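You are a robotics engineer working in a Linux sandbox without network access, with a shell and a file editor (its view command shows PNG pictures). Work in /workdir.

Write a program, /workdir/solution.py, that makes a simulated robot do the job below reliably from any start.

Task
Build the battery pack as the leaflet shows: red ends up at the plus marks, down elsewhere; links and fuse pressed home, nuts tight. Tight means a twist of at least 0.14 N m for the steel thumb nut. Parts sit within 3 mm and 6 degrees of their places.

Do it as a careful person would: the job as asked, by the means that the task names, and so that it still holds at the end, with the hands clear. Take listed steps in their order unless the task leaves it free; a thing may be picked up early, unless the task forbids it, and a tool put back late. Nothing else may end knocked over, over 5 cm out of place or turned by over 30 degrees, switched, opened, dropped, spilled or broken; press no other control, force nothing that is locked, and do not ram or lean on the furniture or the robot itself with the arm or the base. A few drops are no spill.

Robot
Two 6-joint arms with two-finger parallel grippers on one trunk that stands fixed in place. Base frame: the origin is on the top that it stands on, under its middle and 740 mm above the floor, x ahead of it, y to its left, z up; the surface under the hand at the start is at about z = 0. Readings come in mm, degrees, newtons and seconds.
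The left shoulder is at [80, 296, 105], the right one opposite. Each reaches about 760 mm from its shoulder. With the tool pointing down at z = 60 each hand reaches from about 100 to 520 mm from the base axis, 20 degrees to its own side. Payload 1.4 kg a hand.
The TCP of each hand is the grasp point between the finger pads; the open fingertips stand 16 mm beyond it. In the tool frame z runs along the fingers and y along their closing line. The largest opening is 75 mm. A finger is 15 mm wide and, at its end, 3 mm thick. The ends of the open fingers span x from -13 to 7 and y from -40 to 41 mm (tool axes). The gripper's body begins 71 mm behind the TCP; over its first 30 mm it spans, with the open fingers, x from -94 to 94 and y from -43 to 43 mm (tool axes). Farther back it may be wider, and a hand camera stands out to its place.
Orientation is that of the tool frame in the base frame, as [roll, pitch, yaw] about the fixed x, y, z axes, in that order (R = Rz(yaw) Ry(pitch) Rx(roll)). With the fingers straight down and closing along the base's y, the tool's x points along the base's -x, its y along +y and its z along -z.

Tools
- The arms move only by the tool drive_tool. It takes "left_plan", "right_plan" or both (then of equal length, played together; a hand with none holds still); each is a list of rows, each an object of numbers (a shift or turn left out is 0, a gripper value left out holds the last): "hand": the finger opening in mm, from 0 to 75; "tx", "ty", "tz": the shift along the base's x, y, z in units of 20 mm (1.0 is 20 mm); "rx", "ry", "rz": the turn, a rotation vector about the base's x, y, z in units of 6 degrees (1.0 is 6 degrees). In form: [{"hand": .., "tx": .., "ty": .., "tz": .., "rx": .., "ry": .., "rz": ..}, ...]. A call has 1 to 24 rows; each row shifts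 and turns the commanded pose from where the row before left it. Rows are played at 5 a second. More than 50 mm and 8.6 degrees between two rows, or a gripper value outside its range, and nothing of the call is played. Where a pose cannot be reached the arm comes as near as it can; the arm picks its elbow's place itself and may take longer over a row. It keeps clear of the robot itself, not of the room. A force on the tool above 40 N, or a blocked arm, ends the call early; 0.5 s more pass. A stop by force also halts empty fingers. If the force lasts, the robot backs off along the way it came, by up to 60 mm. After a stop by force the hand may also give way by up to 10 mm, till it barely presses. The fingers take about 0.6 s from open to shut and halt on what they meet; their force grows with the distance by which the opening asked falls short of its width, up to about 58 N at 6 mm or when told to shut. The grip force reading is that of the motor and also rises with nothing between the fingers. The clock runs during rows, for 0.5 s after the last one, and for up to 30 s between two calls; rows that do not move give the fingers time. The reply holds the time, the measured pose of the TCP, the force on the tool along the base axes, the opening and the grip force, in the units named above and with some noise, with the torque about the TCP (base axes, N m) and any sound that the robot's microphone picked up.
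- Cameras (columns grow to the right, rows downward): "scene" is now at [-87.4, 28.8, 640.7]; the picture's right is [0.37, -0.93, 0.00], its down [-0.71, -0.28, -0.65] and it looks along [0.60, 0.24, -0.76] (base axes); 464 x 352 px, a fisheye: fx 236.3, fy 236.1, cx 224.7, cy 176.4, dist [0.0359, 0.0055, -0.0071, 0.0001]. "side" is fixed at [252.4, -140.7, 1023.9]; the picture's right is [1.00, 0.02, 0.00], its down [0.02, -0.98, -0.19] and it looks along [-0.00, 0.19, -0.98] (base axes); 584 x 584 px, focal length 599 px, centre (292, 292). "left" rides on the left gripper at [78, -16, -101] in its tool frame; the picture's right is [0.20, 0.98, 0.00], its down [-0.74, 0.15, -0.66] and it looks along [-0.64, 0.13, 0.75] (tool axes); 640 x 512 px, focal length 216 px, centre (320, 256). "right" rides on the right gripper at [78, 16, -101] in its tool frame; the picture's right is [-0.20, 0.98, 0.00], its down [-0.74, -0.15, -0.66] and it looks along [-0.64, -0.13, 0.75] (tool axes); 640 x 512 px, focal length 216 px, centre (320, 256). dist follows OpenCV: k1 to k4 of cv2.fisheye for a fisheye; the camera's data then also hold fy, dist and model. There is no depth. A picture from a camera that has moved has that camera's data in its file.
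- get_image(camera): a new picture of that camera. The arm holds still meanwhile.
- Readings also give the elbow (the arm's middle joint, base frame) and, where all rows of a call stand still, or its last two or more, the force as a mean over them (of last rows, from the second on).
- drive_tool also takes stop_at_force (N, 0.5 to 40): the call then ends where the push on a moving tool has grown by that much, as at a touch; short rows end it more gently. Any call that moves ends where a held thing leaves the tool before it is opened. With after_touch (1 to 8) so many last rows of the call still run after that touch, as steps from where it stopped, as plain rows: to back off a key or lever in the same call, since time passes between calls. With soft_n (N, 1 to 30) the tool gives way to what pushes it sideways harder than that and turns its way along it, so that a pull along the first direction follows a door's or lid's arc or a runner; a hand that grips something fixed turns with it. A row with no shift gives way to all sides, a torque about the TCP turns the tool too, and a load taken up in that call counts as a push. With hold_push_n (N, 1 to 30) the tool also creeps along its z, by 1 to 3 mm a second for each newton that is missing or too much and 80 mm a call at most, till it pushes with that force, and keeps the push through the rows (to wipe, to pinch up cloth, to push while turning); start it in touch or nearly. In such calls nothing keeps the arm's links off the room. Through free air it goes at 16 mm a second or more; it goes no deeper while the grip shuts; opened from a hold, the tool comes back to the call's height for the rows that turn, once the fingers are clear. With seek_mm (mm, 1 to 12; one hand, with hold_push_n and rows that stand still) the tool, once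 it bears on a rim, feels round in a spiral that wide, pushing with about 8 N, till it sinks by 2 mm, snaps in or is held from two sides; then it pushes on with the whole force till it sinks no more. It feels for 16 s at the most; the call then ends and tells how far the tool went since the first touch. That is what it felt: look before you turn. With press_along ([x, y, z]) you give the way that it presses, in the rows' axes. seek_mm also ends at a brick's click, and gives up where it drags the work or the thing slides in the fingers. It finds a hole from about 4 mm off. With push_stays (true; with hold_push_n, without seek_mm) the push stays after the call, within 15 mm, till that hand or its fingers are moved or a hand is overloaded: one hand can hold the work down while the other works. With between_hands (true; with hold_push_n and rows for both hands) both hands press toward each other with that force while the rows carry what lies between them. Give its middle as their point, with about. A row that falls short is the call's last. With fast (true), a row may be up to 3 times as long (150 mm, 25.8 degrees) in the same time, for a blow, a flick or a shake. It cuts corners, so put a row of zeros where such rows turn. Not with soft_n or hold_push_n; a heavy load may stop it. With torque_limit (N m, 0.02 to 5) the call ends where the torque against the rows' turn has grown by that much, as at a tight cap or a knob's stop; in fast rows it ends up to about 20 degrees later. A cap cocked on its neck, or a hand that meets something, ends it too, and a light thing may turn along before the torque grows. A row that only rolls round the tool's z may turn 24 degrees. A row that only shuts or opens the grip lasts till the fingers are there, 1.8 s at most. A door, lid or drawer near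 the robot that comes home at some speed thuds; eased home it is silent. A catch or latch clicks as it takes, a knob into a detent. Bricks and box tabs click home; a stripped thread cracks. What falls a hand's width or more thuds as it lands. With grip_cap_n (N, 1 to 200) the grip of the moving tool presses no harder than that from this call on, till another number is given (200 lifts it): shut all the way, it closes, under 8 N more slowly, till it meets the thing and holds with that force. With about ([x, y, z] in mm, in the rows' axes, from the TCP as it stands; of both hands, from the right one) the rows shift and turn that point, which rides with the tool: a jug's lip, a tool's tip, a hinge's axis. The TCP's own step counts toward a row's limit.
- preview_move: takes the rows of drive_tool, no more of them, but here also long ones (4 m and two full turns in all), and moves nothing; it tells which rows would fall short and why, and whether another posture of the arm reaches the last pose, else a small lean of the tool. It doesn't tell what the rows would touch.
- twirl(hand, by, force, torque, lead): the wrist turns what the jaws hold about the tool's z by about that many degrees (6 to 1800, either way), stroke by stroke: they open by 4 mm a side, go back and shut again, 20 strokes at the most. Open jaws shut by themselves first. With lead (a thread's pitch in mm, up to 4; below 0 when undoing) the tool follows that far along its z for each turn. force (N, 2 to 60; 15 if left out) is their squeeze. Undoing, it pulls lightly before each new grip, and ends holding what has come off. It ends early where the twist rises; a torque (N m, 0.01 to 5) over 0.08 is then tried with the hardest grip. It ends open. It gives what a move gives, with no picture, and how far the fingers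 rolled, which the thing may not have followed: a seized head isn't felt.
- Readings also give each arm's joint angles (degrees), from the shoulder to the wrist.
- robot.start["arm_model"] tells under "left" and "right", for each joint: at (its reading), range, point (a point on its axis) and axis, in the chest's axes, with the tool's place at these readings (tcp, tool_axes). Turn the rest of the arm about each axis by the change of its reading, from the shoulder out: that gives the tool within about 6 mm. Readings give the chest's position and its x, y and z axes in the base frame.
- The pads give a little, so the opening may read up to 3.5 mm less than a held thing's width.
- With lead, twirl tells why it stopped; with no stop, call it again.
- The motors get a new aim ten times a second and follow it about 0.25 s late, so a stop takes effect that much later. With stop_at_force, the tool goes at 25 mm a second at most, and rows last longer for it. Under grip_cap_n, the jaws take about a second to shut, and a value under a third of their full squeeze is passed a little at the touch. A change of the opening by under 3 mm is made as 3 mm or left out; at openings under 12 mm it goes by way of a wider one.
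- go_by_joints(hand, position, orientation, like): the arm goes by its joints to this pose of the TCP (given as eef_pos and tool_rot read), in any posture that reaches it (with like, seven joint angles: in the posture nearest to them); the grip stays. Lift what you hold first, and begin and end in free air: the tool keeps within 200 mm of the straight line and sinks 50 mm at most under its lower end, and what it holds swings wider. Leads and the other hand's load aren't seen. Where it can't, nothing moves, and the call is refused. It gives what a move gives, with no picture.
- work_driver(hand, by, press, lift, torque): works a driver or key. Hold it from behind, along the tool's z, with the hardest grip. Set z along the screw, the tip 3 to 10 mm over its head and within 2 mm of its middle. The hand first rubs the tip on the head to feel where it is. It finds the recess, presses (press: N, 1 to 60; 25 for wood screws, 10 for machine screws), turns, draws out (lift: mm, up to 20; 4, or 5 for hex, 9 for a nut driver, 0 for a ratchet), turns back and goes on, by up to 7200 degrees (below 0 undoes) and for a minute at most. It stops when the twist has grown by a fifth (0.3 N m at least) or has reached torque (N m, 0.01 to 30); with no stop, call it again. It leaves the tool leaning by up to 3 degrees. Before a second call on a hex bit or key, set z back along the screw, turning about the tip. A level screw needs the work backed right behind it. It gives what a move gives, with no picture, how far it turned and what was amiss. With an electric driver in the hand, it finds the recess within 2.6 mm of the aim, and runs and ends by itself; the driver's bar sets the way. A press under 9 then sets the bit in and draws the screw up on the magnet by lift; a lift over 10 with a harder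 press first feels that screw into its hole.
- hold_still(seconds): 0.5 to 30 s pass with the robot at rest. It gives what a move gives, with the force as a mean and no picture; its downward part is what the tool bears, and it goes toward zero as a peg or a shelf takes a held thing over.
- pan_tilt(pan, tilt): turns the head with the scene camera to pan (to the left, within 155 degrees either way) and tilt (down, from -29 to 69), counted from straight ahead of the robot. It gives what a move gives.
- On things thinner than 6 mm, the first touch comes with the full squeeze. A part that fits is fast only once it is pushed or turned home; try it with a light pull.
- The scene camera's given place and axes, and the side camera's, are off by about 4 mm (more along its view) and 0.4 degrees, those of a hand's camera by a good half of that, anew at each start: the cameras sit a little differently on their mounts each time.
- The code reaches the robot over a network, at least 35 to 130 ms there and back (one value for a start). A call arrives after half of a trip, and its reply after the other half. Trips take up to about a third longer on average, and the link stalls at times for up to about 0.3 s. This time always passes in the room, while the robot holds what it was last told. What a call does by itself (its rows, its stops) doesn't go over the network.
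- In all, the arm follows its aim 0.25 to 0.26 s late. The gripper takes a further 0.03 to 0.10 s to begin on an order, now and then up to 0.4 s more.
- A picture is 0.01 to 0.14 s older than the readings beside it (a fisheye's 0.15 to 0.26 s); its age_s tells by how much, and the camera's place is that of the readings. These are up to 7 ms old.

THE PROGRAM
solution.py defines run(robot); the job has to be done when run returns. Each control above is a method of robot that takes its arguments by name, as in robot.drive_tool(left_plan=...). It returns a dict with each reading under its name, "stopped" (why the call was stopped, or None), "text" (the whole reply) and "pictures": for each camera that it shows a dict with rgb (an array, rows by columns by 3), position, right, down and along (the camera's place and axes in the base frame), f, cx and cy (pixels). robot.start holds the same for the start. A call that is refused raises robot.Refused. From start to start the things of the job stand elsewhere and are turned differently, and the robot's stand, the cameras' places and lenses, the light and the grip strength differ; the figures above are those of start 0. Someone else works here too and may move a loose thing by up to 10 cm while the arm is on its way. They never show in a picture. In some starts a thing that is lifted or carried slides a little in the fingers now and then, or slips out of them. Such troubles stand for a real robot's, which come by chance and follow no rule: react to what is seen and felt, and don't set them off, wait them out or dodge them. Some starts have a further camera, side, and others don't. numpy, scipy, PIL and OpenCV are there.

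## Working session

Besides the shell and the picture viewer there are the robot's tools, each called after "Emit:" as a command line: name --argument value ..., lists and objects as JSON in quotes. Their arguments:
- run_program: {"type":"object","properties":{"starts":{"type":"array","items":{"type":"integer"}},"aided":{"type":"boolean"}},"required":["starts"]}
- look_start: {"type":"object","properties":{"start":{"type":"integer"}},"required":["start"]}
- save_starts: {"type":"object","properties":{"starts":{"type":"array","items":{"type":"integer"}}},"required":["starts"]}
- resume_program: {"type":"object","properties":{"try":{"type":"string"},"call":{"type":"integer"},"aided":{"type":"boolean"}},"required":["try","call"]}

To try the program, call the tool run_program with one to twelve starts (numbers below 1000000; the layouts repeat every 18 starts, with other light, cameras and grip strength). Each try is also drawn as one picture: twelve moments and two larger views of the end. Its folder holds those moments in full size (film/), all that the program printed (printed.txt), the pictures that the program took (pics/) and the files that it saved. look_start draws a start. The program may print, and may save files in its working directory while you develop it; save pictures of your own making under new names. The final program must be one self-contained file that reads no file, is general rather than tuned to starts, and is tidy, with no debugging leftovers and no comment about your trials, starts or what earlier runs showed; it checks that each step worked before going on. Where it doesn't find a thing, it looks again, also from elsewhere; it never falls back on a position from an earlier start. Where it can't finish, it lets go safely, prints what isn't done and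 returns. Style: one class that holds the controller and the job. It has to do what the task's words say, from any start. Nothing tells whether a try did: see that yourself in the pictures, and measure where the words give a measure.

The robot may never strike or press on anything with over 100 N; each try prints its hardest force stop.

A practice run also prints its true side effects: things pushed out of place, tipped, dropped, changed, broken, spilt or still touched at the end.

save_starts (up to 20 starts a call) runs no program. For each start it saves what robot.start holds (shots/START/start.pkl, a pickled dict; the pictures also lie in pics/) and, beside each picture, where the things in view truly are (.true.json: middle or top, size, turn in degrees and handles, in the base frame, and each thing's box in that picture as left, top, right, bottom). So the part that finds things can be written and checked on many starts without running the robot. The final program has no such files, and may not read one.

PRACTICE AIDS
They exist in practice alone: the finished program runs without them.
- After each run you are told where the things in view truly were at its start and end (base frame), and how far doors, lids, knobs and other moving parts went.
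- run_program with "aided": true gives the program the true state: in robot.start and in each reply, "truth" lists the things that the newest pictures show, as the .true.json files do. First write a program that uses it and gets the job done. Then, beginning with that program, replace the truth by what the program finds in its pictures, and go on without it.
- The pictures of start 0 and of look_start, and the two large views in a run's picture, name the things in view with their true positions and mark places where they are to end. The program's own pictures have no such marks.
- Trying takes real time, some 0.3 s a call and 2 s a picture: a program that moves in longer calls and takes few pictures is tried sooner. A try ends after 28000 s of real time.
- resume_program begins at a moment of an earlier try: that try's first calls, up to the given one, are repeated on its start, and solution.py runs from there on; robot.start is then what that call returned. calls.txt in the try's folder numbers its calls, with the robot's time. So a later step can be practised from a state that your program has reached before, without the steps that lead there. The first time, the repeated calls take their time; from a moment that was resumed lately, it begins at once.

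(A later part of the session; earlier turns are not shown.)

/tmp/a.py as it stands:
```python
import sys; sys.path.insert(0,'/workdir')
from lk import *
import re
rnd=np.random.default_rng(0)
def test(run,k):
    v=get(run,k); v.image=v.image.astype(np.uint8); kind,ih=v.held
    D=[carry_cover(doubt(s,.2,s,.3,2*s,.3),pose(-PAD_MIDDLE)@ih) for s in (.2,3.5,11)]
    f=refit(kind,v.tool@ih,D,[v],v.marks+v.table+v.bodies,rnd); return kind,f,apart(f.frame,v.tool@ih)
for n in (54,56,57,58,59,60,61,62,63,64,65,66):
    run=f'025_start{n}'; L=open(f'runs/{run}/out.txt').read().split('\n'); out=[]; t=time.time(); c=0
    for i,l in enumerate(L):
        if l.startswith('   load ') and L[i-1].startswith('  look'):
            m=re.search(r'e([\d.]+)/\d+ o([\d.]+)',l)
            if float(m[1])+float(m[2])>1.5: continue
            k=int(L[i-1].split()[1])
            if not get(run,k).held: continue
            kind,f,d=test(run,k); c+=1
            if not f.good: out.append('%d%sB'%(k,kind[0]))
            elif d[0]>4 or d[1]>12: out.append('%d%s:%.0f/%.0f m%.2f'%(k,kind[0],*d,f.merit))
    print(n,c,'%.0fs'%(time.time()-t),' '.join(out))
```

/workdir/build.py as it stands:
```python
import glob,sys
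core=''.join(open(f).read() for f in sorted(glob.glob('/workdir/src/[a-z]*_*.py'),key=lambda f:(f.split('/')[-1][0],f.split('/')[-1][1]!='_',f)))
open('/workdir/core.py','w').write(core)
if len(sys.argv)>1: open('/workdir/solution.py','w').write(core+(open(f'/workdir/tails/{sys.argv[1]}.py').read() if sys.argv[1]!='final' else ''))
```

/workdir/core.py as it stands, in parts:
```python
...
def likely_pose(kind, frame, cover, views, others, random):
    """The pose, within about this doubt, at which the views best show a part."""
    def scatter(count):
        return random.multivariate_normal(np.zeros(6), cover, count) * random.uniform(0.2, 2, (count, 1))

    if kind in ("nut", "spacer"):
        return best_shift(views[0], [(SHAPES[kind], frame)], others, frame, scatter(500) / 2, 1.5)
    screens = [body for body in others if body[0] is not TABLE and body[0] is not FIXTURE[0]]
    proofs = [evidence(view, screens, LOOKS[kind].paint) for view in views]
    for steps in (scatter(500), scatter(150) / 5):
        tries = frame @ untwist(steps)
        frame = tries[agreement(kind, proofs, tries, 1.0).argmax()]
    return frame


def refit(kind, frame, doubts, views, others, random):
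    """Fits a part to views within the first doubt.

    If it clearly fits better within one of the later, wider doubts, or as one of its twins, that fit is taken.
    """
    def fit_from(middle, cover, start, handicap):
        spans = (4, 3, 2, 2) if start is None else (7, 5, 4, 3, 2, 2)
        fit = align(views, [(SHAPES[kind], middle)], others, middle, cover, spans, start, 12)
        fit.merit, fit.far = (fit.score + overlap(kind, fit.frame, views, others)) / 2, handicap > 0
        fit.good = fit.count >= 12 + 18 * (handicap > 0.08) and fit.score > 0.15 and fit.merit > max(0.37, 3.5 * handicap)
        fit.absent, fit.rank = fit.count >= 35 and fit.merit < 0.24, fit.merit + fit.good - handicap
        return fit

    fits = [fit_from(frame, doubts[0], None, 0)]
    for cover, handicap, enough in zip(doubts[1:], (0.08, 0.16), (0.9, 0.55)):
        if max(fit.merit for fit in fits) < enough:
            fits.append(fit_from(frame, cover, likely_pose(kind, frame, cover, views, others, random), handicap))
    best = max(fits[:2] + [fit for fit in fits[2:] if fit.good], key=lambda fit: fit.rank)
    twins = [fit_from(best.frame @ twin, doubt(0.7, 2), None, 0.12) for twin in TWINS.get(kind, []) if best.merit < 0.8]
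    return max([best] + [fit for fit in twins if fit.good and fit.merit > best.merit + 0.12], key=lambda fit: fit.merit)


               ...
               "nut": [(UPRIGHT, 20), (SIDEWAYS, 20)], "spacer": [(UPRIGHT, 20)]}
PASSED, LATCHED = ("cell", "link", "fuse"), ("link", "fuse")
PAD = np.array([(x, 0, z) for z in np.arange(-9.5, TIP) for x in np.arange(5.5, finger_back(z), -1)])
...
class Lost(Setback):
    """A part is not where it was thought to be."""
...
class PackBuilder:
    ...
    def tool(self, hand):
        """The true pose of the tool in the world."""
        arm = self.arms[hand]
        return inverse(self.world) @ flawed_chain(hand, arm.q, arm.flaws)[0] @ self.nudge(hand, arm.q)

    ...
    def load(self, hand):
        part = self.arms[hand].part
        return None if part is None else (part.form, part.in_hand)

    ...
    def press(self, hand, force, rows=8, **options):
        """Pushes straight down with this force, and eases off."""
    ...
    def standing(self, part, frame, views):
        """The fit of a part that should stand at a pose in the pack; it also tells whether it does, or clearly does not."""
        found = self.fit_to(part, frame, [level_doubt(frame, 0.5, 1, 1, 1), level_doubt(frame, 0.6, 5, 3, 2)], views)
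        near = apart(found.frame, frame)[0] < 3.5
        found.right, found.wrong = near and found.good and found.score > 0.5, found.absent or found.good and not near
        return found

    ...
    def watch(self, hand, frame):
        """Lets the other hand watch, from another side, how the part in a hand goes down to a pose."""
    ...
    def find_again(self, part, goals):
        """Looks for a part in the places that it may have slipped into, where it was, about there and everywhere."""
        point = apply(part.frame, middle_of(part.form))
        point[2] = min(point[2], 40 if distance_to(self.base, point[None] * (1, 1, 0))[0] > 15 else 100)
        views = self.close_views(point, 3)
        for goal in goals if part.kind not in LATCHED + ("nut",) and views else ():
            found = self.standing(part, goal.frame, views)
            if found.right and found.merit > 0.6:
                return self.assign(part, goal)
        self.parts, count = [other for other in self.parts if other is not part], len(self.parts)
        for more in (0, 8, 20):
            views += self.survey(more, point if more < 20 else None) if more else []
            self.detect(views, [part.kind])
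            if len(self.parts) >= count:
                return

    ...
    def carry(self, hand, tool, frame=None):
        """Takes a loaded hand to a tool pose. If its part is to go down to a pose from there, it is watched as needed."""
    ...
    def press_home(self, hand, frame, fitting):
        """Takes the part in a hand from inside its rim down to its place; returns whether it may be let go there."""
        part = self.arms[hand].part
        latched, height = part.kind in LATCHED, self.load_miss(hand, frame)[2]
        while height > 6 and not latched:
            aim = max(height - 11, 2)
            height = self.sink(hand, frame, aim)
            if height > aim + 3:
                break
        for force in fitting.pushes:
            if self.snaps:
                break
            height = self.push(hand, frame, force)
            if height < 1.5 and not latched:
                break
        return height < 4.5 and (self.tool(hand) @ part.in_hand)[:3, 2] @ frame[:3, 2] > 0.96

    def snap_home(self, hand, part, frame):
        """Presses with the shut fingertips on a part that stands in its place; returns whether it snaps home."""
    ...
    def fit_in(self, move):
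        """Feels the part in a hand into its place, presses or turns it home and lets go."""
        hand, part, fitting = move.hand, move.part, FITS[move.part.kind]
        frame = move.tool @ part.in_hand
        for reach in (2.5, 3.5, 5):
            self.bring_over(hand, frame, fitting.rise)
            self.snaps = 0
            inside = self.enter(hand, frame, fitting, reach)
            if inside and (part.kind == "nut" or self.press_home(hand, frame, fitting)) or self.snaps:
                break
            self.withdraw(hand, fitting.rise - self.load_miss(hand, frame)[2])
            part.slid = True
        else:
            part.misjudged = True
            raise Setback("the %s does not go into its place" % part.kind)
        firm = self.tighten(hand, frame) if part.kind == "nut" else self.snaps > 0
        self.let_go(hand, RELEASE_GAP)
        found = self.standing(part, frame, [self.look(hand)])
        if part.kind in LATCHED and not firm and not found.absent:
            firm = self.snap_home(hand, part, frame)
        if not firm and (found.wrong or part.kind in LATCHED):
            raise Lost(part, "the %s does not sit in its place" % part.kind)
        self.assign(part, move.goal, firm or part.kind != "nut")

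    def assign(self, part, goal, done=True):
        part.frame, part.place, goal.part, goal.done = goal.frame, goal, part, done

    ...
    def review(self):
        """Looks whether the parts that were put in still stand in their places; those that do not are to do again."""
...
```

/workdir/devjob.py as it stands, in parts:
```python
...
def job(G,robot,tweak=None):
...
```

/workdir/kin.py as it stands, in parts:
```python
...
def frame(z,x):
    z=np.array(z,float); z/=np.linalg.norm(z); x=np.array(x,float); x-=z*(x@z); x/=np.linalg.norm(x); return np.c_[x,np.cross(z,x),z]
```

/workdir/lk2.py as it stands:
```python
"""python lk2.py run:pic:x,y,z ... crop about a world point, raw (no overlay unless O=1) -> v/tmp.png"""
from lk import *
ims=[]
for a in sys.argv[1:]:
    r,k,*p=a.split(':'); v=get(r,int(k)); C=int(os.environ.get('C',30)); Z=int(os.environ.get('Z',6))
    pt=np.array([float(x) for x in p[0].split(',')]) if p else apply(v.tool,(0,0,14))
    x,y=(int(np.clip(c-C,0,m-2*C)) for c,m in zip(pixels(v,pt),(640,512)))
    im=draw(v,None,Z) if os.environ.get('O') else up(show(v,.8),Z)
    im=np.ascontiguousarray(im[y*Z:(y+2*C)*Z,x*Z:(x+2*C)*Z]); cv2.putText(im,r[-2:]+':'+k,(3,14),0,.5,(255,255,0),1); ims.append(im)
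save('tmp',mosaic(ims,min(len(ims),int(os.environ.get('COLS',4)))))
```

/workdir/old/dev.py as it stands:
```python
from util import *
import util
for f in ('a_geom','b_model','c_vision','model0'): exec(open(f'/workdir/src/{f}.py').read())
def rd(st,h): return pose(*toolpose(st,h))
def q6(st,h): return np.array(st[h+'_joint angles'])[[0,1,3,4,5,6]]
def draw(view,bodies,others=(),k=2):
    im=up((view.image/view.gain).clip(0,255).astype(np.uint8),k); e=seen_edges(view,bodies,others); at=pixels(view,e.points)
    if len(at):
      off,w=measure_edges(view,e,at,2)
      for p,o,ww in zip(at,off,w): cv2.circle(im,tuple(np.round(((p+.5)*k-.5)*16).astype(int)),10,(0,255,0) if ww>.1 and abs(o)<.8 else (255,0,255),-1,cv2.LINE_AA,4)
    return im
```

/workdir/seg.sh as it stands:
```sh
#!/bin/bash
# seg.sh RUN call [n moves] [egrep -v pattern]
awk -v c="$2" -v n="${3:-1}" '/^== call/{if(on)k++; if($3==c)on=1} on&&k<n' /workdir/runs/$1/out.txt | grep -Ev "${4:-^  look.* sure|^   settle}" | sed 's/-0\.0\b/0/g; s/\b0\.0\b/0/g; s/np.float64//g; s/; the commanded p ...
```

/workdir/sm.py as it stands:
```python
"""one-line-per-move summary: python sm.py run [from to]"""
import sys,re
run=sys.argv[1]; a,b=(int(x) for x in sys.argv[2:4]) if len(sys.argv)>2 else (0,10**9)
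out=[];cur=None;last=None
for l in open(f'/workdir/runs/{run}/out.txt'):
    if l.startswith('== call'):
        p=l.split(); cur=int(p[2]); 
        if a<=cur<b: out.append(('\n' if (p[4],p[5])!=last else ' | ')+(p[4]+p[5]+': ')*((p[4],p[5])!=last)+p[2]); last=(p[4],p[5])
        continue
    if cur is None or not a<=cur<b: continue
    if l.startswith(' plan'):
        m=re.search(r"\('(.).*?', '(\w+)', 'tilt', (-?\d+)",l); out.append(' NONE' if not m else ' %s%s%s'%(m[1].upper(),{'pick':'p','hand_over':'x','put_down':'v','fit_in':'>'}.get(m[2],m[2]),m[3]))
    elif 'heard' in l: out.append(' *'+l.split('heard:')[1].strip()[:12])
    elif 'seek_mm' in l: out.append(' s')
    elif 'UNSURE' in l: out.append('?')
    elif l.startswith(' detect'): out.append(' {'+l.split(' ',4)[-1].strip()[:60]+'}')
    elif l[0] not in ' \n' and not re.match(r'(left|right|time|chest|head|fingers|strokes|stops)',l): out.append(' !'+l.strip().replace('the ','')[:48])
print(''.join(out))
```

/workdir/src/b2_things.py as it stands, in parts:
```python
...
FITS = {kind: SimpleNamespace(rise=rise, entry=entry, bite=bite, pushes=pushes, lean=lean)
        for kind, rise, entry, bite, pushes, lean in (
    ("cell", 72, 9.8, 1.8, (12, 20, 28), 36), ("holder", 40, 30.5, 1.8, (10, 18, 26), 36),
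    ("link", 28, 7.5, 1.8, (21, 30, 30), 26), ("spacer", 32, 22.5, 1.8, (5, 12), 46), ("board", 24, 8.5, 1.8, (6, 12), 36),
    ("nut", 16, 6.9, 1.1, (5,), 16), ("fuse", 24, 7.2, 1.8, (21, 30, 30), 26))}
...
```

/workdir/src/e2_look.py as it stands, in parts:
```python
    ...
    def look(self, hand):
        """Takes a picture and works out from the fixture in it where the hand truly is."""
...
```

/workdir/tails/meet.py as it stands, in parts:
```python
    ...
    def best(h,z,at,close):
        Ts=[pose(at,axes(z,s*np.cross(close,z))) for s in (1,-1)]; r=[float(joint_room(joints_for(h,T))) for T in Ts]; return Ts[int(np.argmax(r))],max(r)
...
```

```bash
cd /workdir && cat > /tmp/b.py <<'E'
exec(open('/tmp/a.py').read().split('for n in (54')[0])
import core
al=core.align; ov=core.overlap
def align(*a):
    f=al(*a); print('  e%.2f/%d'%(f.score,f.count),end=''); return f
def overlap(*a):
    f=ov(*a); print(' o%.2f'%f,end=';'); return f
core.align=align; core.overlap=overlap
for r,k in (('61',354),('54',221),('54',231),('54',233),('56',76),('56',107),('60',48),('57',313),('59',167)): print(r,k,end=''); test('025_start'+r,k); print()
E
python /tmp/b.py; C=50 Z=3 COLS=4 O=1 python lk2.py 025_start61:354 025_start56:76 025_start56:107 025_start60:48 025_start57:313 025_start59:167 025_start56:245 025_start59:360
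```

```text
61 354  e0.49/40 o0.58;  e0.48/40 o0.63;  e0.66/39 o0.67;
54 221  e0.27/53 o0.61;  e0.28/52 o0.61;  e0.43/40 o0.71;  e0.07/35 o0.69;  e0.48/43 o0.80;  e0.06/35 o0.70;
54 231  e0.37/70 o0.69;  e0.44/70 o0.70;  e0.55/60 o0.72;  e0.68/71 o0.75;  e0.42/65 o0.70;
54 233  e0.50/70 o0.75;  e0.49/69 o0.75;  e0.64/60 o0.77;  e0.80/68 o0.83;  e0.49/64 o0.74;
56 76  e0.26/62 o0.34;  e0.26/62 o0.33;  e0.25/62 o0.34;
56 107  e0.24/61 o0.23;  e0.24/61 o0.21;  e0.24/61 o0.21;
60 48  e0.34/71 o0.20;  e0.34/73 o0.21;  e0.73/109 o0.81;
57 313  e0.22/151 o0.41;  e0.27/152 o0.43;  e0.31/145 o0.38;  e0.18/161 o0.19;
59 167  e0.30/360 o0.14;  e0.45/362 o0.15;  e0.45/362 o0.15;
```

View /workdir/v/tmp.png

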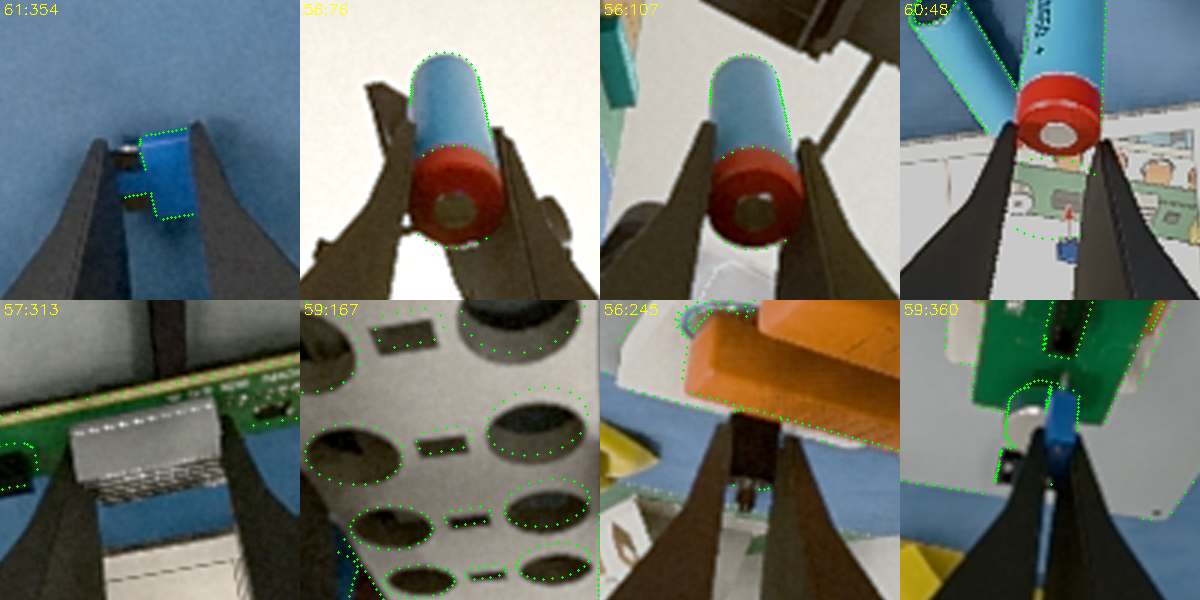

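```bash
cd /workdir && cat > /tmp/x.py <<'E'
import sys; sys.path.insert(0,'/workdir'); from ed import *
sub('c2_','(scatter(500), scatter(150) / 5)','(scatter(900), scatter(150) / 5)')
sub('c2_','''fit.good = fit.count >= 12 + 18 * (handicap > 0.08) and fit.score > 0.15 and fit.merit > max(0.37, 3.5 * handicap)
''','''fit.good = fit.count >= 12 + 18 * (handicap > 0.08) and fit.score > 0.15 and fit.merit > max(0.37, 3.5 * handicap)
        fit.good = fit.good or fit.count > 200 and fit.score > 0.32 + handicap
''')
sub('c2_','''    return max([best] + [fit for fit in twins if fit.good and fit.merit > best.merit + 0.12], key=lambda fit: fit.merit)''',
'''    enough = best.merit + (0.25 if kind == "fuse" else 0.12)
    return max([best] + [fit for fit in twins if fit.good and fit.merit > enough], key=lambda fit: fit.merit)''')
E
python /tmp/x.py && python build.py && ls v/parts*.pkl && (timeout 500 python dry.py 0 5 & timeout 500 python dry.py 2 7; wait)
```

```text
v/parts0.pkl
v/parts1.pkl
v/parts10.pkl
v/parts13.pkl
v/parts14.pkl
v/parts16.pkl
v/parts17.pkl
v/parts2.pkl
v/parts3.pkl
v/parts4.pkl
v/parts5.pkl
v/parts6.pkl
v/parts7.pkl
v/parts8.pkl
The battery pack is built.
The battery pack is built.
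The battery pack is built.
The battery pack is built.
The battery pack is built.
The battery pack is built.
The battery pack is built.
The battery pack is built.
0 sim 1238 calls 520 cpu 47
The battery pack is built.
The battery pack is built.
The battery pack is built.
The battery pack is built.
The battery pack is built.
The battery pack is built.
The battery pack is built.
The battery pack is built.
5 sim 1297 calls 586 cpu 41
The battery pack is built.
The battery pack is built.
The battery pack is built.
The battery pack is built.
The battery pack is built.
The battery pack is built.
The battery pack is built.
The battery pack is built.
2 sim 1363 calls 556 cpu 83
The battery pack is built.
The battery pack is built.
The battery pack is built.
The battery pack is built.
The battery pack is built.
The battery pack is built.
The battery pack is built.
The battery pack is built.
7 sim 1333 calls 566 cpu 64
```

```bash
cd /workdir && cat > tails/mix.py <<'E'

import sys; sys.path.insert(0,'/workdir')
from devjob import *
def tweak(b):
    n=int(os.getcwd().split('start')[-1]); J=json.load(open('/workdir/mix.json')); want=J.get(str(n),J['*'])
    for s,k in zip(b.stages,want): s.goals=s.goals[:k]
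    if n in J.get('weak',[]):
        for k in LATCHED: FITS[k].pushes=(2,)
@logged
def run(robot): job(globals(),robot,tweak)
E
echo '{"*":[0,0,1,0,2,1,0,1],"73":[2,2,0,0,0,0,0,0],"79":[0,0,1,3,0,0,0,0],"weak":[79,80,81]}' > mix.json; python build.py mix
```

```text
(no output)
```

Emit:
run_program --starts '[73,79,80,81,82]' --aided true

```text
start 73: the program ran to its end; ended at 533 s after 332 calls; force stops 0; side effects: none; picture: runs/026_start73/film.png
truly, at the start (base frame, mm): light blue lithium cell middle [274.0, 126.0, 43.0], turned 48.0 degrees; light blue lithium cell middle [416.0, 225.0, 33.0], turned 57.0 degrees; light blue lithium cell middle [244.0, 277.0, 33.0], turned 98.0 degrees; light blue lithium cell middle [235.0, 143.0, 43.0], turned -4.0 degrees; light blue lithium cell middle [308.0, 217.0, 43.0], turned -90.0 degrees; light blue lithium cell middle [421.0, 112.0, 33.0], turned -39.0 degrees; light blue lithium cell middle [382.0, 131.0, 43.0], turned 67.0 degrees; light blue lithium cell middle [364.0, 95.0, 43.0], turned -178.0 degrees; white cell holder middle [203.0, -10.0, 22.0], turned -90.0 degrees; black spacer middle [364.0, -185.0, 17.0], turned -90.0 degrees; black spacer middle [327.0, -210.0, 17.0], turned -135.0 degrees; protection board middle [375.0, -10.0, 25.0], turned -90.0 degrees; orange link middle [155.0, -148.0, 13.0], turned -180.0 degrees; orange link middle [338.0, -300.0, 12.0], turned -110.0 degrees; orange link middle [276.0, -323.0, 7.0], turned -56.0 degrees; orange link middle [145.0, -258.0, 12.0], turned -177.0 degrees
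truly, at the end (base frame, mm): light blue lithium cell middle [313.0, 4.0, 50.0], turned 48.0 degrees; light blue lithium cell middle [416.0, 225.0, 33.0], turned 57.0 degrees; light blue lithium cell middle [313.0, -24.0, 50.0], turned -68.0 degrees; light blue lithium cell middle [313.0, -52.0, 50.0], turned -34.0 degrees; light blue lithium cell middle [313.0, 32.0, 50.0], turned -102.0 degrees; light blue lithium cell middle [421.0, 112.0, 33.0], turned -39.0 degrees; light blue lithium cell middle [382.0, 131.0, 43.0], turned 67.0 degrees; light blue lithium cell middle [364.0, 95.0, 43.0], turned -178.0 degrees; white cell holder middle [203.0, -10.0, 22.0], turned -90.0 degrees; black spacer middle [364.0, -185.0, 17.0], turned -90.0 degrees; black spacer middle [327.0, -210.0, 17.0], turned -135.0 degrees; protection board middle [375.0, -10.0, 25.0], turned -90.0 degrees; orange link middle [155.0, -148.0, 13.0], turned 180.0 degrees; orange link middle [338.0, -300.0, 12.0], turned -110.0 degrees; orange link middle [276.0, -323.0, 7.0], turned -56.0 degrees; orange link middle [145.0, -258.0, 12.0], turned -177.0 degrees
calls 332 pics 116 sim 533 cpu 88 wait 614

start 79: the program ran to its end; ended at 1584 s after 1135 calls; force stops 11, the hardest at 46 N; side effects: none; picture: runs/026_start79/film.png
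truly, at the start (base frame, mm): light blue lithium cell middle [286.0, 180.0, 33.0], turned -74.0 degrees; light blue lithium cell middle [266.0, 10.0, 43.0], turned 2.0 degrees; light blue lithium cell middle [172.0, 28.0, 43.0], turned -132.0 degrees; light blue lithium cell middle [222.0, 15.0, 43.0], turned -90.0 degrees; light blue lithium cell middle [308.0, 117.0, 43.0], turned -90.0 degrees; light blue lithium cell middle [400.0, 120.0, 43.0], turned 99.0 degrees; light blue lithium cell middle [396.0, 35.0, 43.0], turned -169.0 degrees; light blue lithium cell middle [310.0, 39.0, 43.0], turned -10.0 degrees; white cell holder middle [203.0, -110.0, 22.0], turned -90.0 degrees; black spacer middle [417.0, -310.0, 7.0], turned -151.0 degrees; black spacer middle [426.0, -125.0, 7.0], turned 38.0 degrees; protection board middle [375.0, -110.0, 25.0], turned -90.0 degrees; orange link middle [333.0, -353.0, 17.0], turned 22.0 degrees; orange link middle [238.0, -303.0, 17.0], turned -95.0 degrees; orange link middle [271.0, -429.0, 7.0], turned 168.0 degrees; steel thumb nut middle [284.0, -222.0, 17.0], turned 102.0 degrees
truly, at the end (base frame, mm): light blue lithium cell middle [286.0, 180.0, 33.0], turned -74.0 degrees; light blue lithium cell middle [267.0, 10.0, 43.0], turned 2.0 degrees; light blue lithium cell middle [173.0, 28.0, 43.0], turned -131.0 degrees; light blue lithium cell middle [223.0, 15.0, 43.0], turned -90.0 degrees; light blue lithium cell middle [309.0, 117.0, 43.0], turned -90.0 degrees; light blue lithium cell middle [401.0, 120.0, 43.0], turned 99.0 degrees; light blue lithium cell middle [397.0, 35.0, 43.0], turned -169.0 degrees; light blue lithium cell middle [311.0, 39.0, 43.0], turned -10.0 degrees; white cell holder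 middle [304.0, -111.0, 85.0], turned -100.0 degrees; black spacer middle [417.0, -310.0, 7.0], turned -151.0 degrees; black spacer middle [426.0, -125.0, 7.0], turned 38.0 degrees; protection board middle [376.0, -111.0, 25.0], turned -92.0 degrees; orange link middle [78.0, -122.0, 7.0], turned 60.0 degrees; orange link middle [239.0, -303.0, 17.0], turned -94.0 degrees; orange link middle [78.0, 72.0, 9.0], turned 90.0 degrees; orange link middle [178.0, -400.0, 7.0], turned -86.0 degrees
calls 1135 pics 421 sim 1584 cpu 193 wait 2990

start 80: the program ran to its end; ended at 1610 s after 945 calls; force stops 0; side effects: none; picture: runs/026_start80/film.png
truly, at the start (base frame, mm): light blue lithium cell middle [213.0, 421.0, 33.0], turned 126.0 degrees; light blue lithium cell middle [254.0, 397.0, 43.0], turned -60.0 degrees; light blue lithium cell middle [298.0, 454.0, 9.0], turned -1.0 degrees; light blue lithium cell middle [372.0, 402.0, 43.0], turned -137.0 degrees; light blue lithium cell middle [407.0, 290.0, 43.0], turned 2.0 degrees; light blue lithium cell middle [448.0, 308.0, 43.0], turned 157.0 degrees; light blue lithium cell middle [342.0, 276.0, 43.0], turned 173.0 degrees; light blue lithium cell middle [476.0, 231.0, 33.0], turned -107.0 degrees; white cell holder middle [253.0, 140.0, 22.0], turned -90.0 degrees; black spacer middle [387.0, -70.0, 17.0], turned -176.0 degrees; black spacer middle [464.0, -85.0, 6.0], turned -89.0 degrees; protection board middle [425.0, 140.0, 25.0], turned -90.0 degrees; orange link middle [295.0, -45.0, 17.0], turned -60.0 degrees; orange link middle [314.0, -143.0, 7.0], turned -101.0 degrees; orange link middle [136.0, -64.0, 7.0], turned 112.0 degrees; orange link middle [177.0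, -148.0, 7.0], turned 151.0 degrees
truly, at the end (base frame, mm): light blue lithium cell middle [213.0, 421.0, 33.0], turned 126.0 degrees; light blue lithium cell middle [254.0, 397.0, 43.0], turned -60.0 degrees; light blue lithium cell middle [298.0, 454.0, 9.0], turned -1.0 degrees; light blue lithium cell middle [372.0, 402.0, 43.0], turned -137.0 degrees; light blue lithium cell middle [407.0, 290.0, 43.0], turned 2.0 degrees; light blue lithium cell middle [448.0, 308.0, 43.0], turned 157.0 degrees; light blue lithium cell middle [342.0, 276.0, 43.0], turned 173.0 degrees; light blue lithium cell middle [476.0, 231.0, 33.0], turned -107.0 degrees; white cell holder middle [345.0, 141.0, 79.0], turned -90.0 degrees; black spacer middle [345.0, 213.0, 90.0], turned -155.0 degrees; black spacer middle [345.0, 69.0, 90.0], turned -134.0 degrees; protection board middle [285.0, 195.0, 66.0], turned -162.0 degrees; orange link middle [295.0, -45.0, 17.0], turned -60.0 degrees; orange link middle [314.0, -143.0, 7.0], turned -101.0 degrees; orange link middle [136.0, -64.0, 7.0], turned 112.0 degrees; orange link middle [177.0, -148.0, 7.0], turned 151.0 degrees
calls 945 pics 384 sim 1610 cpu 181 wait 2035

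start 81: the program ran to its end; ended at 1574 s after 956 calls; force stops 0; side effects: none; picture: runs/026_start81/film.png
truly, at the start (base frame, mm): light blue lithium cell middle [324.0, 184.0, 43.0], turned -159.0 degrees; light blue lithium cell middle [228.0, 269.0, 43.0], turned 147.0 degrees; light blue lithium cell middle [404.0, 326.0, 33.0], turned -72.0 degrees; light blue lithium cell middle [224.0, 183.0, 43.0], turned 110.0 degrees; light blue lithium cell middle [477.0, 154.0, 33.0], turned 45.0 degrees; light blue lithium cell middle [365.0, 185.0, 43.0], turned -102.0 degrees; light blue lithium cell middle [450.0, 206.0, 43.0], turned -14.0 degrees; light blue lithium cell middle [472.0, -14.0, 33.0], turned 136.0 degrees; white cell holder middle [253.0, 40.0, 22.0], turned -90.0 degrees; black spacer middle [452.0, -186.0, 17.0], turned -57.0 degrees; black spacer middle [435.0, -135.0, 17.0], turned 33.0 degrees; protection board middle [425.0, 40.0, 25.0], turned -90.0 degrees; orange link middle [109.0, -61.0, 7.0], turned -40.0 degrees; orange link middle [121.0, -148.0, 7.0], turned 116.0 degrees; orange link middle [307.0, -75.0, 17.0], turned 102.0 degrees; orange link middle [247.0, -244.0, 13.0], turned -90.0 degrees
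truly, at the end (base frame, mm): light blue lithium cell middle [325.0, 186.0, 43.0], turned -161.0 degrees; light blue lithium cell middle [228.0, 269.0, 43.0], turned 147.0 degrees; light blue lithium cell middle [404.0, 326.0, 33.0], turned -72.0 degrees; light blue lithium cell middle [224.0, 183.0, 43.0], turned 110.0 degrees; light blue lithium cell middle [477.0, 154.0, 33.0], turned 45.0 degrees; light blue lithium cell middle [365.0, 185.0, 43.0], turned -102.0 degrees; light blue lithium cell middle [450.0, 206.0, 43.0], turned -14.0 degrees; light blue lithium cell middle [472.0, -14.0, 33.0], turned 136.0 degrees; white cell holder middle [346.0, 41.0, 78.0], turned -90.0 degrees; black spacer middle [346.0, -31.0, 89.0], turned -20.0 degrees; black spacer middle [346.0, 113.0, 89.0], turned 45.0 degrees; protection board middle [255.0, 124.0, 23.0], turned -126.0 degrees; orange link middle [109.0, -61.0, 7.0], turned -40.0 degrees; orange link middle [121.0, -148.0, 7.0], turned 116.0 degrees; orange link middle [307.0, -75.0, 17.0], turned 102.0 degrees; orange link middle [247.0, -246.0, 13.0], turned -90.0 degrees
calls 956 pics 359 sim 1574 cpu 232 wait 2686

start 82: the program ran to its end; ended at 451 s after 334 calls; force stops 0; side effects: none; picture: runs/026_start82/film.png
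truly, at the start (base frame, mm): light blue lithium cell middle [170.0, 172.0, 9.0], turned 90.0 degrees; light blue lithium cell middle [247.0, 253.0, 9.0], turned -180.0 degrees; light blue lithium cell middle [363.0, 204.0, 43.0], turned 56.0 degrees; light blue lithium cell middle [299.0, 221.0, 33.0], turned -130.0 degrees; light blue lithium cell middle [472.0, 89.0, 33.0], turned 77.0 degrees; light blue lithium cell middle [341.0, 61.0, 43.0], turned -167.0 degrees; light blue lithium cell middle [478.0, 125.0, 33.0], turned -31.0 degrees; light blue lithium cell middle [474.0, 170.0, 33.0], turned -55.0 degrees; white cell holder middle [253.0, -60.0, 22.0], turned -90.0 degrees; black spacer middle [392.0, -205.0, 17.0], turned -138.0 degrees; black spacer middle [380.0, -282.0, 17.0], turned -34.0 degrees; protection board middle [425.0, -60.0, 25.0], turned -90.0 degrees; orange link middle [176.0, -161.0, 7.0], turned 36.0 degrees; orange link middle [295.0, -245.0, 17.0], turned 15.0 degrees; orange link middle [193.0, -217.0, 9.0], turned 166.0 degrees; orange link middle [163.0, -303.0, 7.0], turned -162.0 degrees
truly, at the end (base frame, mm): light blue lithium cell middle [170.0, 172.0, 9.0], turned 90.0 degrees; light blue lithium cell middle [247.0, 253.0, 9.0], turned -180.0 degrees; light blue lithium cell middle [363.0, 204.0, 43.0], turned 56.0 degrees; light blue lithium cell middle [299.0, 221.0, 33.0], turned -130.0 degrees; light blue lithium cell middle [472.0, 89.0, 33.0], turned 77.0 degrees; light blue lithium cell middle [341.0, 61.0, 43.0], turned -166.0 degrees; light blue lithium cell middle [478.0, 125.0, 33.0], turned -31.0 degrees; light blue lithium cell middle [474.0, 170.0, 33.0], turned -55.0 degrees; white cell holder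 middle [345.0, -60.0, 78.0], turned -90.0 degrees; black spacer middle [346.0, 12.0, 89.0], turned -107.0 degrees; black spacer middle [345.0, -131.0, 89.0], turned 2.0 degrees; protection board middle [345.0, -60.0, 103.0], turned -90.0 degrees; orange link middle [176.0, -161.0, 7.0], turned 36.0 degrees; orange link middle [295.0, -245.0, 17.0], turned 14.0 degrees; orange link middle [193.0, -217.0, 9.0], turned 166.0 degrees; orange link middle [163.0, -303.0, 7.0], turned -162.0 degrees
calls 334 pics 115 sim 451 cpu 93 wait 609
```

```bash
cd /workdir; ls runs | tail -6; for s in 73 79 80 81 82; do echo "-- $s"; python sm.py 026_start$s | cut -c1-520; done; grep -h "standing 3" runs/026_start73/out.txt | cut -c1-90
```

```text
025_start66
026_start73
026_start79
026_start80
026_start81
026_start82
-- 73

cell2: 53 Lp20 | 67 L>20
cell1: 87 Rp20 | 101 R>20
cell2: 122 Lp10 | 135 Lx95 | 154 R>35 !Trying anew: cell has slid in right hand. | 161 Rv5 !Trying anew: cell did not stay as it was put. {1s ce[-141 -5 9]0.80} | 177 Rp0 | 191 Rx42 | 208 L>9 s
cell1: 256 Lp10 | 271 Lx-86 | 288 R>35 !The battery pack is built.
-- 79

holder1: 49 Rp10 | 60 R>10
link3: 82 Rp10 | 96 Rx-30 | 117 L>21 s s !Trying anew: link does not go into its place. | 203 Lv5 !Trying anew: link is not in left hand. {1s li[-177 113 8]0.94} | 212 Rp10 | 229 R>10 !Trying anew: link does not go into its place. | 280 Rv5??? !Trying anew: link did not stay as it was put. {1s li[-171 28 8]0.95} | 300 Rp10 | 314 R>10?? s !Trying anew: link does not go into its place. | 413 Rv5??? !Trying anew: link did not stay as it was put. {1s li[-183 0 7]0.86} | 433 Lp-10 | 451 Lx-51 | 467 R>-1 s !Trying anew: 
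-- 80

holder1: 52 Lp10 | 65 L>10
spacer2: 88 Lp20 | 111 L>20
spacer1: 130 Rp38????? | 149 Rv-33 | 162 Lp20 | 183 L>20
board1: 212 Lp20 | 228 L>20
fuse1: 253 Rp10 | 272 Rx-50 | 293 L>20 s s s !Trying anew: fuse does not go into its place. | 396 Lv5 !Trying anew: fuse did not stay as it was put. {1s fu[-212 -56 7]0.83t} | 417 Lp20 !Trying anew: fuse is not where it was. {1s fu[-212 -56 8]0.70t} | 429 Lp10 | 442 L>8 !Trying anew: fuse does not sit in its place. {1s} {1s}? {2s} | 540 {2s fu[-19 -40 90]0.53t} !Trying anew: a fuse had to be looked for again. | 585 NONE !Trying anew: no way to handle fuse. {1s} {2s}?? {2s} | 660 {2s} !Trying anew: a fuse had to be 
-- 81

holder1: 50 Lp10 | 62 L>10
spacer2: 116 Rp20???? | 141 R>20
spacer1: 156 Rp45 | 176 R>45 s
board1: 206 Lp20 | 226 L>20
fuse1: 252 Lp20 | 269 Lx-43 | 286 R>20 s s !Trying anew: fuse does not go into its place. | 403 Rv5 !Trying anew: no clear way for left hand. | 403 Rv5 !Trying anew: fuse did not stay as it was put. {2s fu[-214 -66 7]0.77t} | 426 Lp17 | 451 L>19 s s !Trying anew: fuse does not go into its place. | 539 Lv5 !Trying anew: fuse did not stay as it was put. {1s fu[-149 58 7]0.46t} | 561 Rp21 !Trying anew: fuse is not where it was. {1s fu[-140 79 3]0.58} | 585 Lp10 !Trying anew: fuse is not where it was. {1s fu[-140 79 1]
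-- 82

holder1: 49 Rp10 | 68 R>10
spacer2: 91 Rp10 | 111 R>10
spacer1: 138 Rp20 | 148 R>20
board1: 197 Rp20 | 220 R>20
fuse1: 232 Rp10 | 245 Rv10 | 256 Lp10 | 274 Lx-53 | 299 R>20 *snap !The battery pack is built.
   standing 3 right cell e0.93/271 o0.89 [0.0 -0.2 -0.1] 0.0deg ERR [0.0 0.0 -0.3]
   standing 3 right cell e0.88/281 o0.90 [-0.1 0.1 -0.2] 0.1deg ERR [0.0 0.0 -0.3]
   standing 3 WRONG cell e0.06/97 o0.24 BAD [-0.0 0.0 -0.2] 0.1deg 
   standing 3 WRONG cell e0.22/189 o0.00 BAD [0.0 -0.1 -0.1] 0.1deg 
   standing 3 right cell e0.81/182 o0.43 [0.2 0.1 0.0] 0.3deg ERR [0.0 -0.0 -0.3]
   standing 3 right cell e0.92/268 o0.89 [0.1 -0.2 -0.1] 0.1deg ERR [0.0 0.0 -0.3]
   standing 3 right cell e0.92/226 o0.90 [-0.1 0.1 -0.2] 0.1deg ERR [0.0 0.0 -0.3]
   standing 3 right cell e0.83/198 o0.41 [-0.1 -0.1 -0.3] 0.1deg ERR [0.0 -0.0 -0.3]
```

```bash
cd /workdir && W=150 ./seg.sh 026_start82 299 1 "^  look.* sure|^   settle" ; W=135 ./seg.sh 026_start79 117 1 "^  look.* sure|^   settle" | head -24
```

```text
== call 299 t=380 fuse 1 cpu 73
plan 0.0s ('right', 'fit_in', 'tilt', 20, '[0 -40.4 127.0]', 'cost -0.8', False)
load e0.60/29 o0.40 slip [0 0 0 0 0 0] w4.0 at [-1.1 -38.2 130.3] z [-0.1 0] yaw 90.0 
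load2 e0.88/52 o0.50 slip [0.6 0 -0.3 0 0.3 0] w4.0 at [-1.1 -39.0 130.3] z [0 0.4] yaw 89.9 
load2 e0.78/55 o0.24 slip [0 0 0 0 0 0] w4.0 at [0.2 -37.3 114.0] z [0 0] yaw 90.3 
load2 e0.84/54 o0.25 slip [0 0 0 0 0 0] w4.0 at [-0.1 -38.3 115.6] z [0.1 0.1] yaw 90.1 
load2 e0.79/50 o0.20 slip [0 0 0 0 0 0] w4.0 at [-0.1 -38.4 111.5] z [0.1 -0.5] yaw 89.7 
[323 drive_tool] heard: snap
drive 323 {'hold_push_n': 21} None 2.9s went [-0.6 1.0 -6.7] F [-1.1 -1.2 19.8] w4.0 g57
drive 324 {'hold_push_n': 3} None 1.4s went [0.2 -0.2 1.0] F [-1.8 -0.4 9.2] w4.0 g57
load2 e0.90/44 o0.12 slip [0 0 0 0 0 0] w4.0 at [0.1 -37.9 106.2] z [-0.1 -0.8] yaw 89.7 
drive 327 {} 11.4 1.9s went [-0.2 -0.1 -1.3] F [0.6 0.1 1.6] w10.9 g0
standing 1 right fuse e0.83/68 o0.48 [0 0 0.1] 0.1deg 
The battery pack is built.
== call 117 t=214 link 3 cpu 46
plan 0.1s ('left', 'fit_in', 'tilt', 21, '[-1.3 42.0 102.4]', 'cost 0.1', False)
load e0.88/44 o0.95 slip [0 0 0 0 0 0] w11.7 at [-0.5 41.8 112.3] z [-0.2 -0.2] yaw -0.2 ERR [-0.5 -0.2 0.2]
load2 e0.87/103 o0.95 slip [-0.2 0 0.4 0 -0.4 0] w11.7 at [-0.1 41.8 112.0] z [-0.5 -0.2] yaw -0.2 ERR [-0.1 -0.2 -0.1]
load2 e0.78/100 o0.95 slip [0 0 0 0 0 0] w11.7 at [-0.7 41.5 90.2] z [0.1 -0.5] yaw -0.1 ERR [0.3 -0.5 0.1]
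load2 e0.78/99 o0.94 slip [0 0 0 0 0 0] w11.7 at [0.1 42.3 91.2] z [0 0] yaw 0.1 ERR [0.1 0.3 0.1]
load2 e0.77/95 o0.96 slip [0 0 0 0 0 0] w11.7 at [-0.2 42.6 88.6] z [-0.1 0.2] yaw 0.1 ERR [-0.2 -0.4 -0.5]
drive 136 {'hold_push_n': 2} None 2.9s went [0.4 -0.2 0.3] F [0.8 -0.5 2.9] w11.7 g54
load2 e0.76/95 o0.95 slip [0 0 0 0 0 0] w11.7 at [-0.2 42.6 88.6] z [-0.1 0.2] yaw 0.1 ERR [-0.2 -0.4 -0.5]
[139 drive_tool] the left tool went since the first touch: [1.2, -0.6, -1.9]
drive 139 {'hold_push_n': 2, 'seek_mm': 2.5} None 18.0s went [0.6 -1.3 -2.2] F [-1.4 1.9 4.2] w11.7 g54
load2 e0.80/83 o0.96 slip [0 0 0 0 0 0] w11.7 at [0.8 42.0 86.7] z [0.5 0.1] yaw -0.7 ERR [-0.2 0 -0.4]
drive 142 {'hold_push_n': 2} None 2.9s went [0.2 -0.3 -0.1] F [1.3 -1.0 6.6] w11.7 g54
load2 e0.82/82 o0.96 slip [0 0 0 0 0 0] w11.7 at [0.8 42.0 86.7] z [0.6 0] yaw -0.1 ERR [-0.2 0 -0.4]
load e0.81/45 o0.92 slip [0 0 0 0 0 0] w11.7 at [1.0 41.0 105.8] z [0.6 0.2] yaw 0.1 ERR [0 0 -0.3]
load2 e0.85/81 o0.95 slip [-0.2 0 0.5 0 -0.5 0] w11.7 at [1.5 41.8 105.3] z [0 0] yaw 0.2 ERR [0.5 -0.2 -0.8]
load2 e0.80/77 o0.95 slip [0 0 0 0 0 0] w11.7 at [1.0 42.6 91.1] z [-0.1 0.1] yaw 0.2 ERR [0 -0.4 0]
load2 e0.79/83 o0.96 slip [0 0 0 0 0 0] w11.7 at [0.4 42.1 92.2] z [-0.2 -0.2] yaw 0 ERR [0.4 -0.9 0.1]
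load2 e0.78/79 o0.95 slip [0 0 0 0 0 0] w11.7 at [0.4 42.4 87.4] z [-0.3 0] yaw 0 ERR [0.4 -0.6 -0.7]
drive 166 {'hold_push_n': 2} None 3.0s went [-0.1 -0.2 -0.2] F [2.0 -4.1 6.8] w11.7 g54
load2 e0.77/80 o0.95 slip [0 0 0 0 0 0] w11.7 at [0.4 42.4 87.4] z [-0.3 0] yaw 0 ERR [0.4 -0.6 -0.7]
load e0.89/44 o0.94 slip [0 0 0 0 0 0] w11.7 at [0.3 42.3 109.0] z [-0.2 0] yaw 0 ERR [0.3 -0.7 -0.1]
load2 e0.87/79 o0.96 slip [0.1 0 0 0 0.2 0] w11.7 at [0.2 42.3 108.9] z [0 0] yaw 0 ERR [0.2 -0.7 -0.2]
load2 e0.74/76 o0.94 slip [0 0 0 0 0 0] w11.7 at [-0.2 42.5 91.5] z [0.1 -0.1] yaw 0 ERR [-0.2 -0.5 -0.6]
```

```bash
cd /workdir && grep -c "hold_push_n': 30" runs/026_start*/out.txt; W=150 ./seg.sh 026_start80 442 1 "^  look.* sure" | tail -19; W=135 ./seg.sh 026_start73 135 3 "^  look.* sure|^   settle" | tail -14
```

```text
runs/026_start73/out.txt:0
runs/026_start79/out.txt:0
runs/026_start80/out.txt:0
runs/026_start81/out.txt:0
runs/026_start82/out.txt:0
== call 442 t=640 fuse 1 cpu 113
plan 0.0s ('left', 'fit_in', 'tilt', 8, '[-0.5 -38.0 125.6]', 'cost 1.5', False)
load e0.76/45 o0.82 slip [0 0 0 0 0 0] w17.8 at [-0.5 -38.3 130.7] z [-0.5 -0.2] yaw 90.3 
load2 e0.77/75 o0.87 slip [-0.3 0 0.5 0 0.2 0] w17.8 at [-0.2 -38.3 130.3] z [-0.2 -0.3] yaw 90.3 
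settle 5 [-0.2 -0.4 15.0] -> [-0.3 0.2 0.1] 0.1deg
load2 e0.75/75 o0.88 slip [0 0 0 0 0 0] w17.8 at [-0.9 -38.0 114.8] z [0.2 0] yaw 89.9 
settle 1 [-0.9 0 -0.5] -> [0.2 -0.1 0.4] 0.1deg
load2 e0.76/74 o0.88 slip [0 0 0 0 0 0] w17.8 at [-0.1 -38.4 115.7] z [0 0.1] yaw 89.9 
load2 e0.76/40 o0.83 slip [0 0 0 0 0 0] w17.8 at [-0.4 -38.3 108.5] z [0.2 0] yaw 89.9 
drive 462 {'hold_push_n': 2} None 2.8s went [0.5 -0.1 -6.0] F [3.5 -2.2 1.5] w17.8 g54
load2 e0.73/15 o0.82 slip [0 0 0 0 0 0] w17.8 at [-0.2 -38.5 102.2] z [0.2 0] yaw 89.9 
drive 465 {} 24.6 1.9s went [-0.8 0.1 -0.5] F [3.6 -1.6 1.1] w24.8 g0
standing 1 WRONG fuse e0.03/66 o0.00 BAD [0 0 0] 0.0deg 
Trying anew: the fuse does not sit in its place.
detect 3 views 1s 
detect 11 views 1s 
look 203 l UNSURE 0.72/48 [0.1 -0.5 0.1 0.1 0.1 0] tcp [-128.7 394.0 114.7]
detect 31 views 2s 
== call 154 t=272 cell 2 cpu 57
plan 0.2s ('right', 'fit_in', 'tilt', 35, '[7.2 -14.0 76.7]', 'cost 0.8', False)
load e0.59/81 o0.78 FAR slip [-11.0 0 -11.5 0 -0.2 0] w17.2 at [19.9 -13.4 170.6] z [0.4 -0.1] yaw 179.9 ERR [2.2 -0.5 -1.8]
load2 e0.73/125 o0.79 slip [0.2 0 -1.7 0 1.5 0] w17.2 at [19.5 -13.5 171.7] z [-1.1 -0.1] yaw 179.9 ERR [0.9 -0.5 -0.8]
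Trying anew: the cell has slid in the right hand.
== call 161 t=287 cell 2 cpu 60
plan 1.0s ('right', 'put_down', 'tilt', 5, '[-170.0 -60.0 48.1]', 'cost inf', False)
load e0.85/71 o0.84 slip [0 0 0 0 0 0] w17.2 at [-157.4 -41.8 92.2] z [-14.4 -25.9] yaw -120.4 ERR [0.4 0.5 -0.6]
load e0.86/71 o0.82 slip [0 0 0 0 0 0] w17.2 at [-160.6 -40.4 63.9] z [-15.0 -25.9] yaw -119.6 ERR [-0.1 1.0 -0.8]
drive 170 {} 27.0 1.0s went [0.1 -0.6 -1.5] F [-0.8 -2.2 0.1] w27.3 g0
Trying anew: the cell did not stay as it was put.
standing 3 WRONG cell e0.06/97 o0.24 BAD [0 0 -0.2] 0.1deg 
standing 3 WRONG cell e0.22/189 o0.00 BAD [0 -0.1 -0.1] 0.1deg 
detect 3 views 1s ce[-141 -5 9]0.80
```

```bash
cd /workdir && cat > /tmp/x.py <<'E'
import sys; sys.path.insert(0,'/workdir'); from ed import *
sub('e4_','''        return height < 4.5 and (self.tool(hand) @ part.in_hand)[:3, 2] @ frame[:3, 2] > 0.96''',
'''        upright = (self.tool(hand) @ part.in_hand)[:3, 2] @ frame[:3, 2] > 0.96
        return upright and (latched or height < 4.5)''')
cut('e4_','        found = self.standing(part, frame, [self.look(hand)])','    def assign','''        found = self.standing(part, frame, [self.look(hand)])
        if part.kind in LATCHED and not firm and not found.absent:
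            firm = self.snap_home(hand, part, frame)
            found = self.standing(part, frame, [self.look(hand)])
        if not firm and (not found.right if part.kind in FASTENED else found.wrong):
            raise Lost(part, "the %s does not sit in its place" % part.kind)
        self.assign(part, move.goal, firm or part.kind not in FASTENED)

''')
sub('e4_','part.kind not in LATCHED + ("nut",) and views','part.kind not in FASTENED and views')
sub('d_grips','PASSED, LATCHED = ("cell", "link", "fuse"), ("link", "fuse")','PASSED, LATCHED, FASTENED = ("cell", "link", "fuse"), ("link", "fuse"), ("link", "nut", "fuse")')
E
python /tmp/x.py; grep -n "holder" runs/026_start79/out.txt | head -3; awk '/^== call/{c=$3} /stopped|force/{print c": "substr($0,1,140)}' runs/026_start79/out.txt | head -4; W=120 ./seg.sh 026_start79 229 1 "^  look.* sure|^   settle|drive" | cut -c1-20,48-130 | head -16
```

```text
2:== call 49 t=101 holder 1 cpu 37
5:   sight holder OK e0.98/389 o0.80 moved [-0.1 0.2 -0.0] 0.1deg ERR [0.0 0.2 0.2]
8:   sight holder OK e0.98/390 o0.83 moved [0.0 -0.0 -0.0] 0.0deg ERR [0.0 0.2 0.2]
203:    [205 drive_tool] stopped in row 18 (left hand): the held thing left the tool; the commanded pose is now the measured one
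229:    [257 drive_tool] stopped in row 1 (right hand): the force on the tool passed its limit at 46 N (the readings are from after the stop); th
229:    [277 drive_tool] stopped in row 1 (right hand): the force on the tool passed its limit at 41 N (the readings are from after the stop); th
314:    [336 drive_tool] stopped in row 1 (right hand): the force on the tool passed its limit at 43 N (the readings are from after the stop); th
== call 229 t=382 li
plan 0.1s ('right', 2 -14.1 100.8]', 'cost 0.9', False)
load e0.90/42 o0.85  [0 -12.3 111.7] z [-0.1 -0.4] yaw 0.5 ERR [0 -0.3 -0.4]
load e0.90/42 o0.88  [-2.2 -16.2 96.4] z [-1.4 -1.0] yaw -0.4 ERR [-0.2 -0.2 -0.7]
load e0.90/40 o0.82  [-0.1 -14.4 110.1] z [-0.1 -0.1] yaw -0.5 ERR [-0.1 0.6 0]
load2 e0.82/71 o0.871.7 at [-0.1 -14.4 110.2] z [-0.1 -0.1] yaw -0.4 ERR [-0.1 0.6 0.1]
load2 e0.85/73 o0.89t [-1.9 -15.4 96.6] z [-0.2 -0.1] yaw 0.5 ERR [0.1 -0.4 -0.5]
load2 e0.81/75 o0.88t [-2.7 -16.0 96.6] z [0.7 0.4] yaw 0.3 ERR [0.3 0 -0.5]
load e0.93/38 o0.82  [-2.7 -16.1 103.0] z [1.2 0.8] yaw 0.3 ERR [0.3 -0.1 -0.1]
load2 e0.85/70 o0.877 at [-2.6 -16.1 103.0] z [0.8 0.8] yaw 0.3 ERR [0.4 -0.1 -0.1]
load2 e0.84/75 o0.88t [-1.9 -15.3 96.4] z [0.1 0] yaw 0.2 ERR [0.1 -0.3 -0.7]
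load2 e0.83/77 o0.88t [-2.2 -15.4 96.5] z [0.3 0] yaw 0.1 ERR [-0.2 0.6 -0.6]
Trying anew: the line.
```

```bash
cd /workdir && echo '{"*":[4,4,1,4,2,1,2,1],"weak":[72,75,78]}' > mix.json; python build.py mix && K=link,fuse timeout 300 python dry.py 0
```

```text
The battery pack is built.
The battery pack is built.
0 sim 280 calls 117 cpu 8
```

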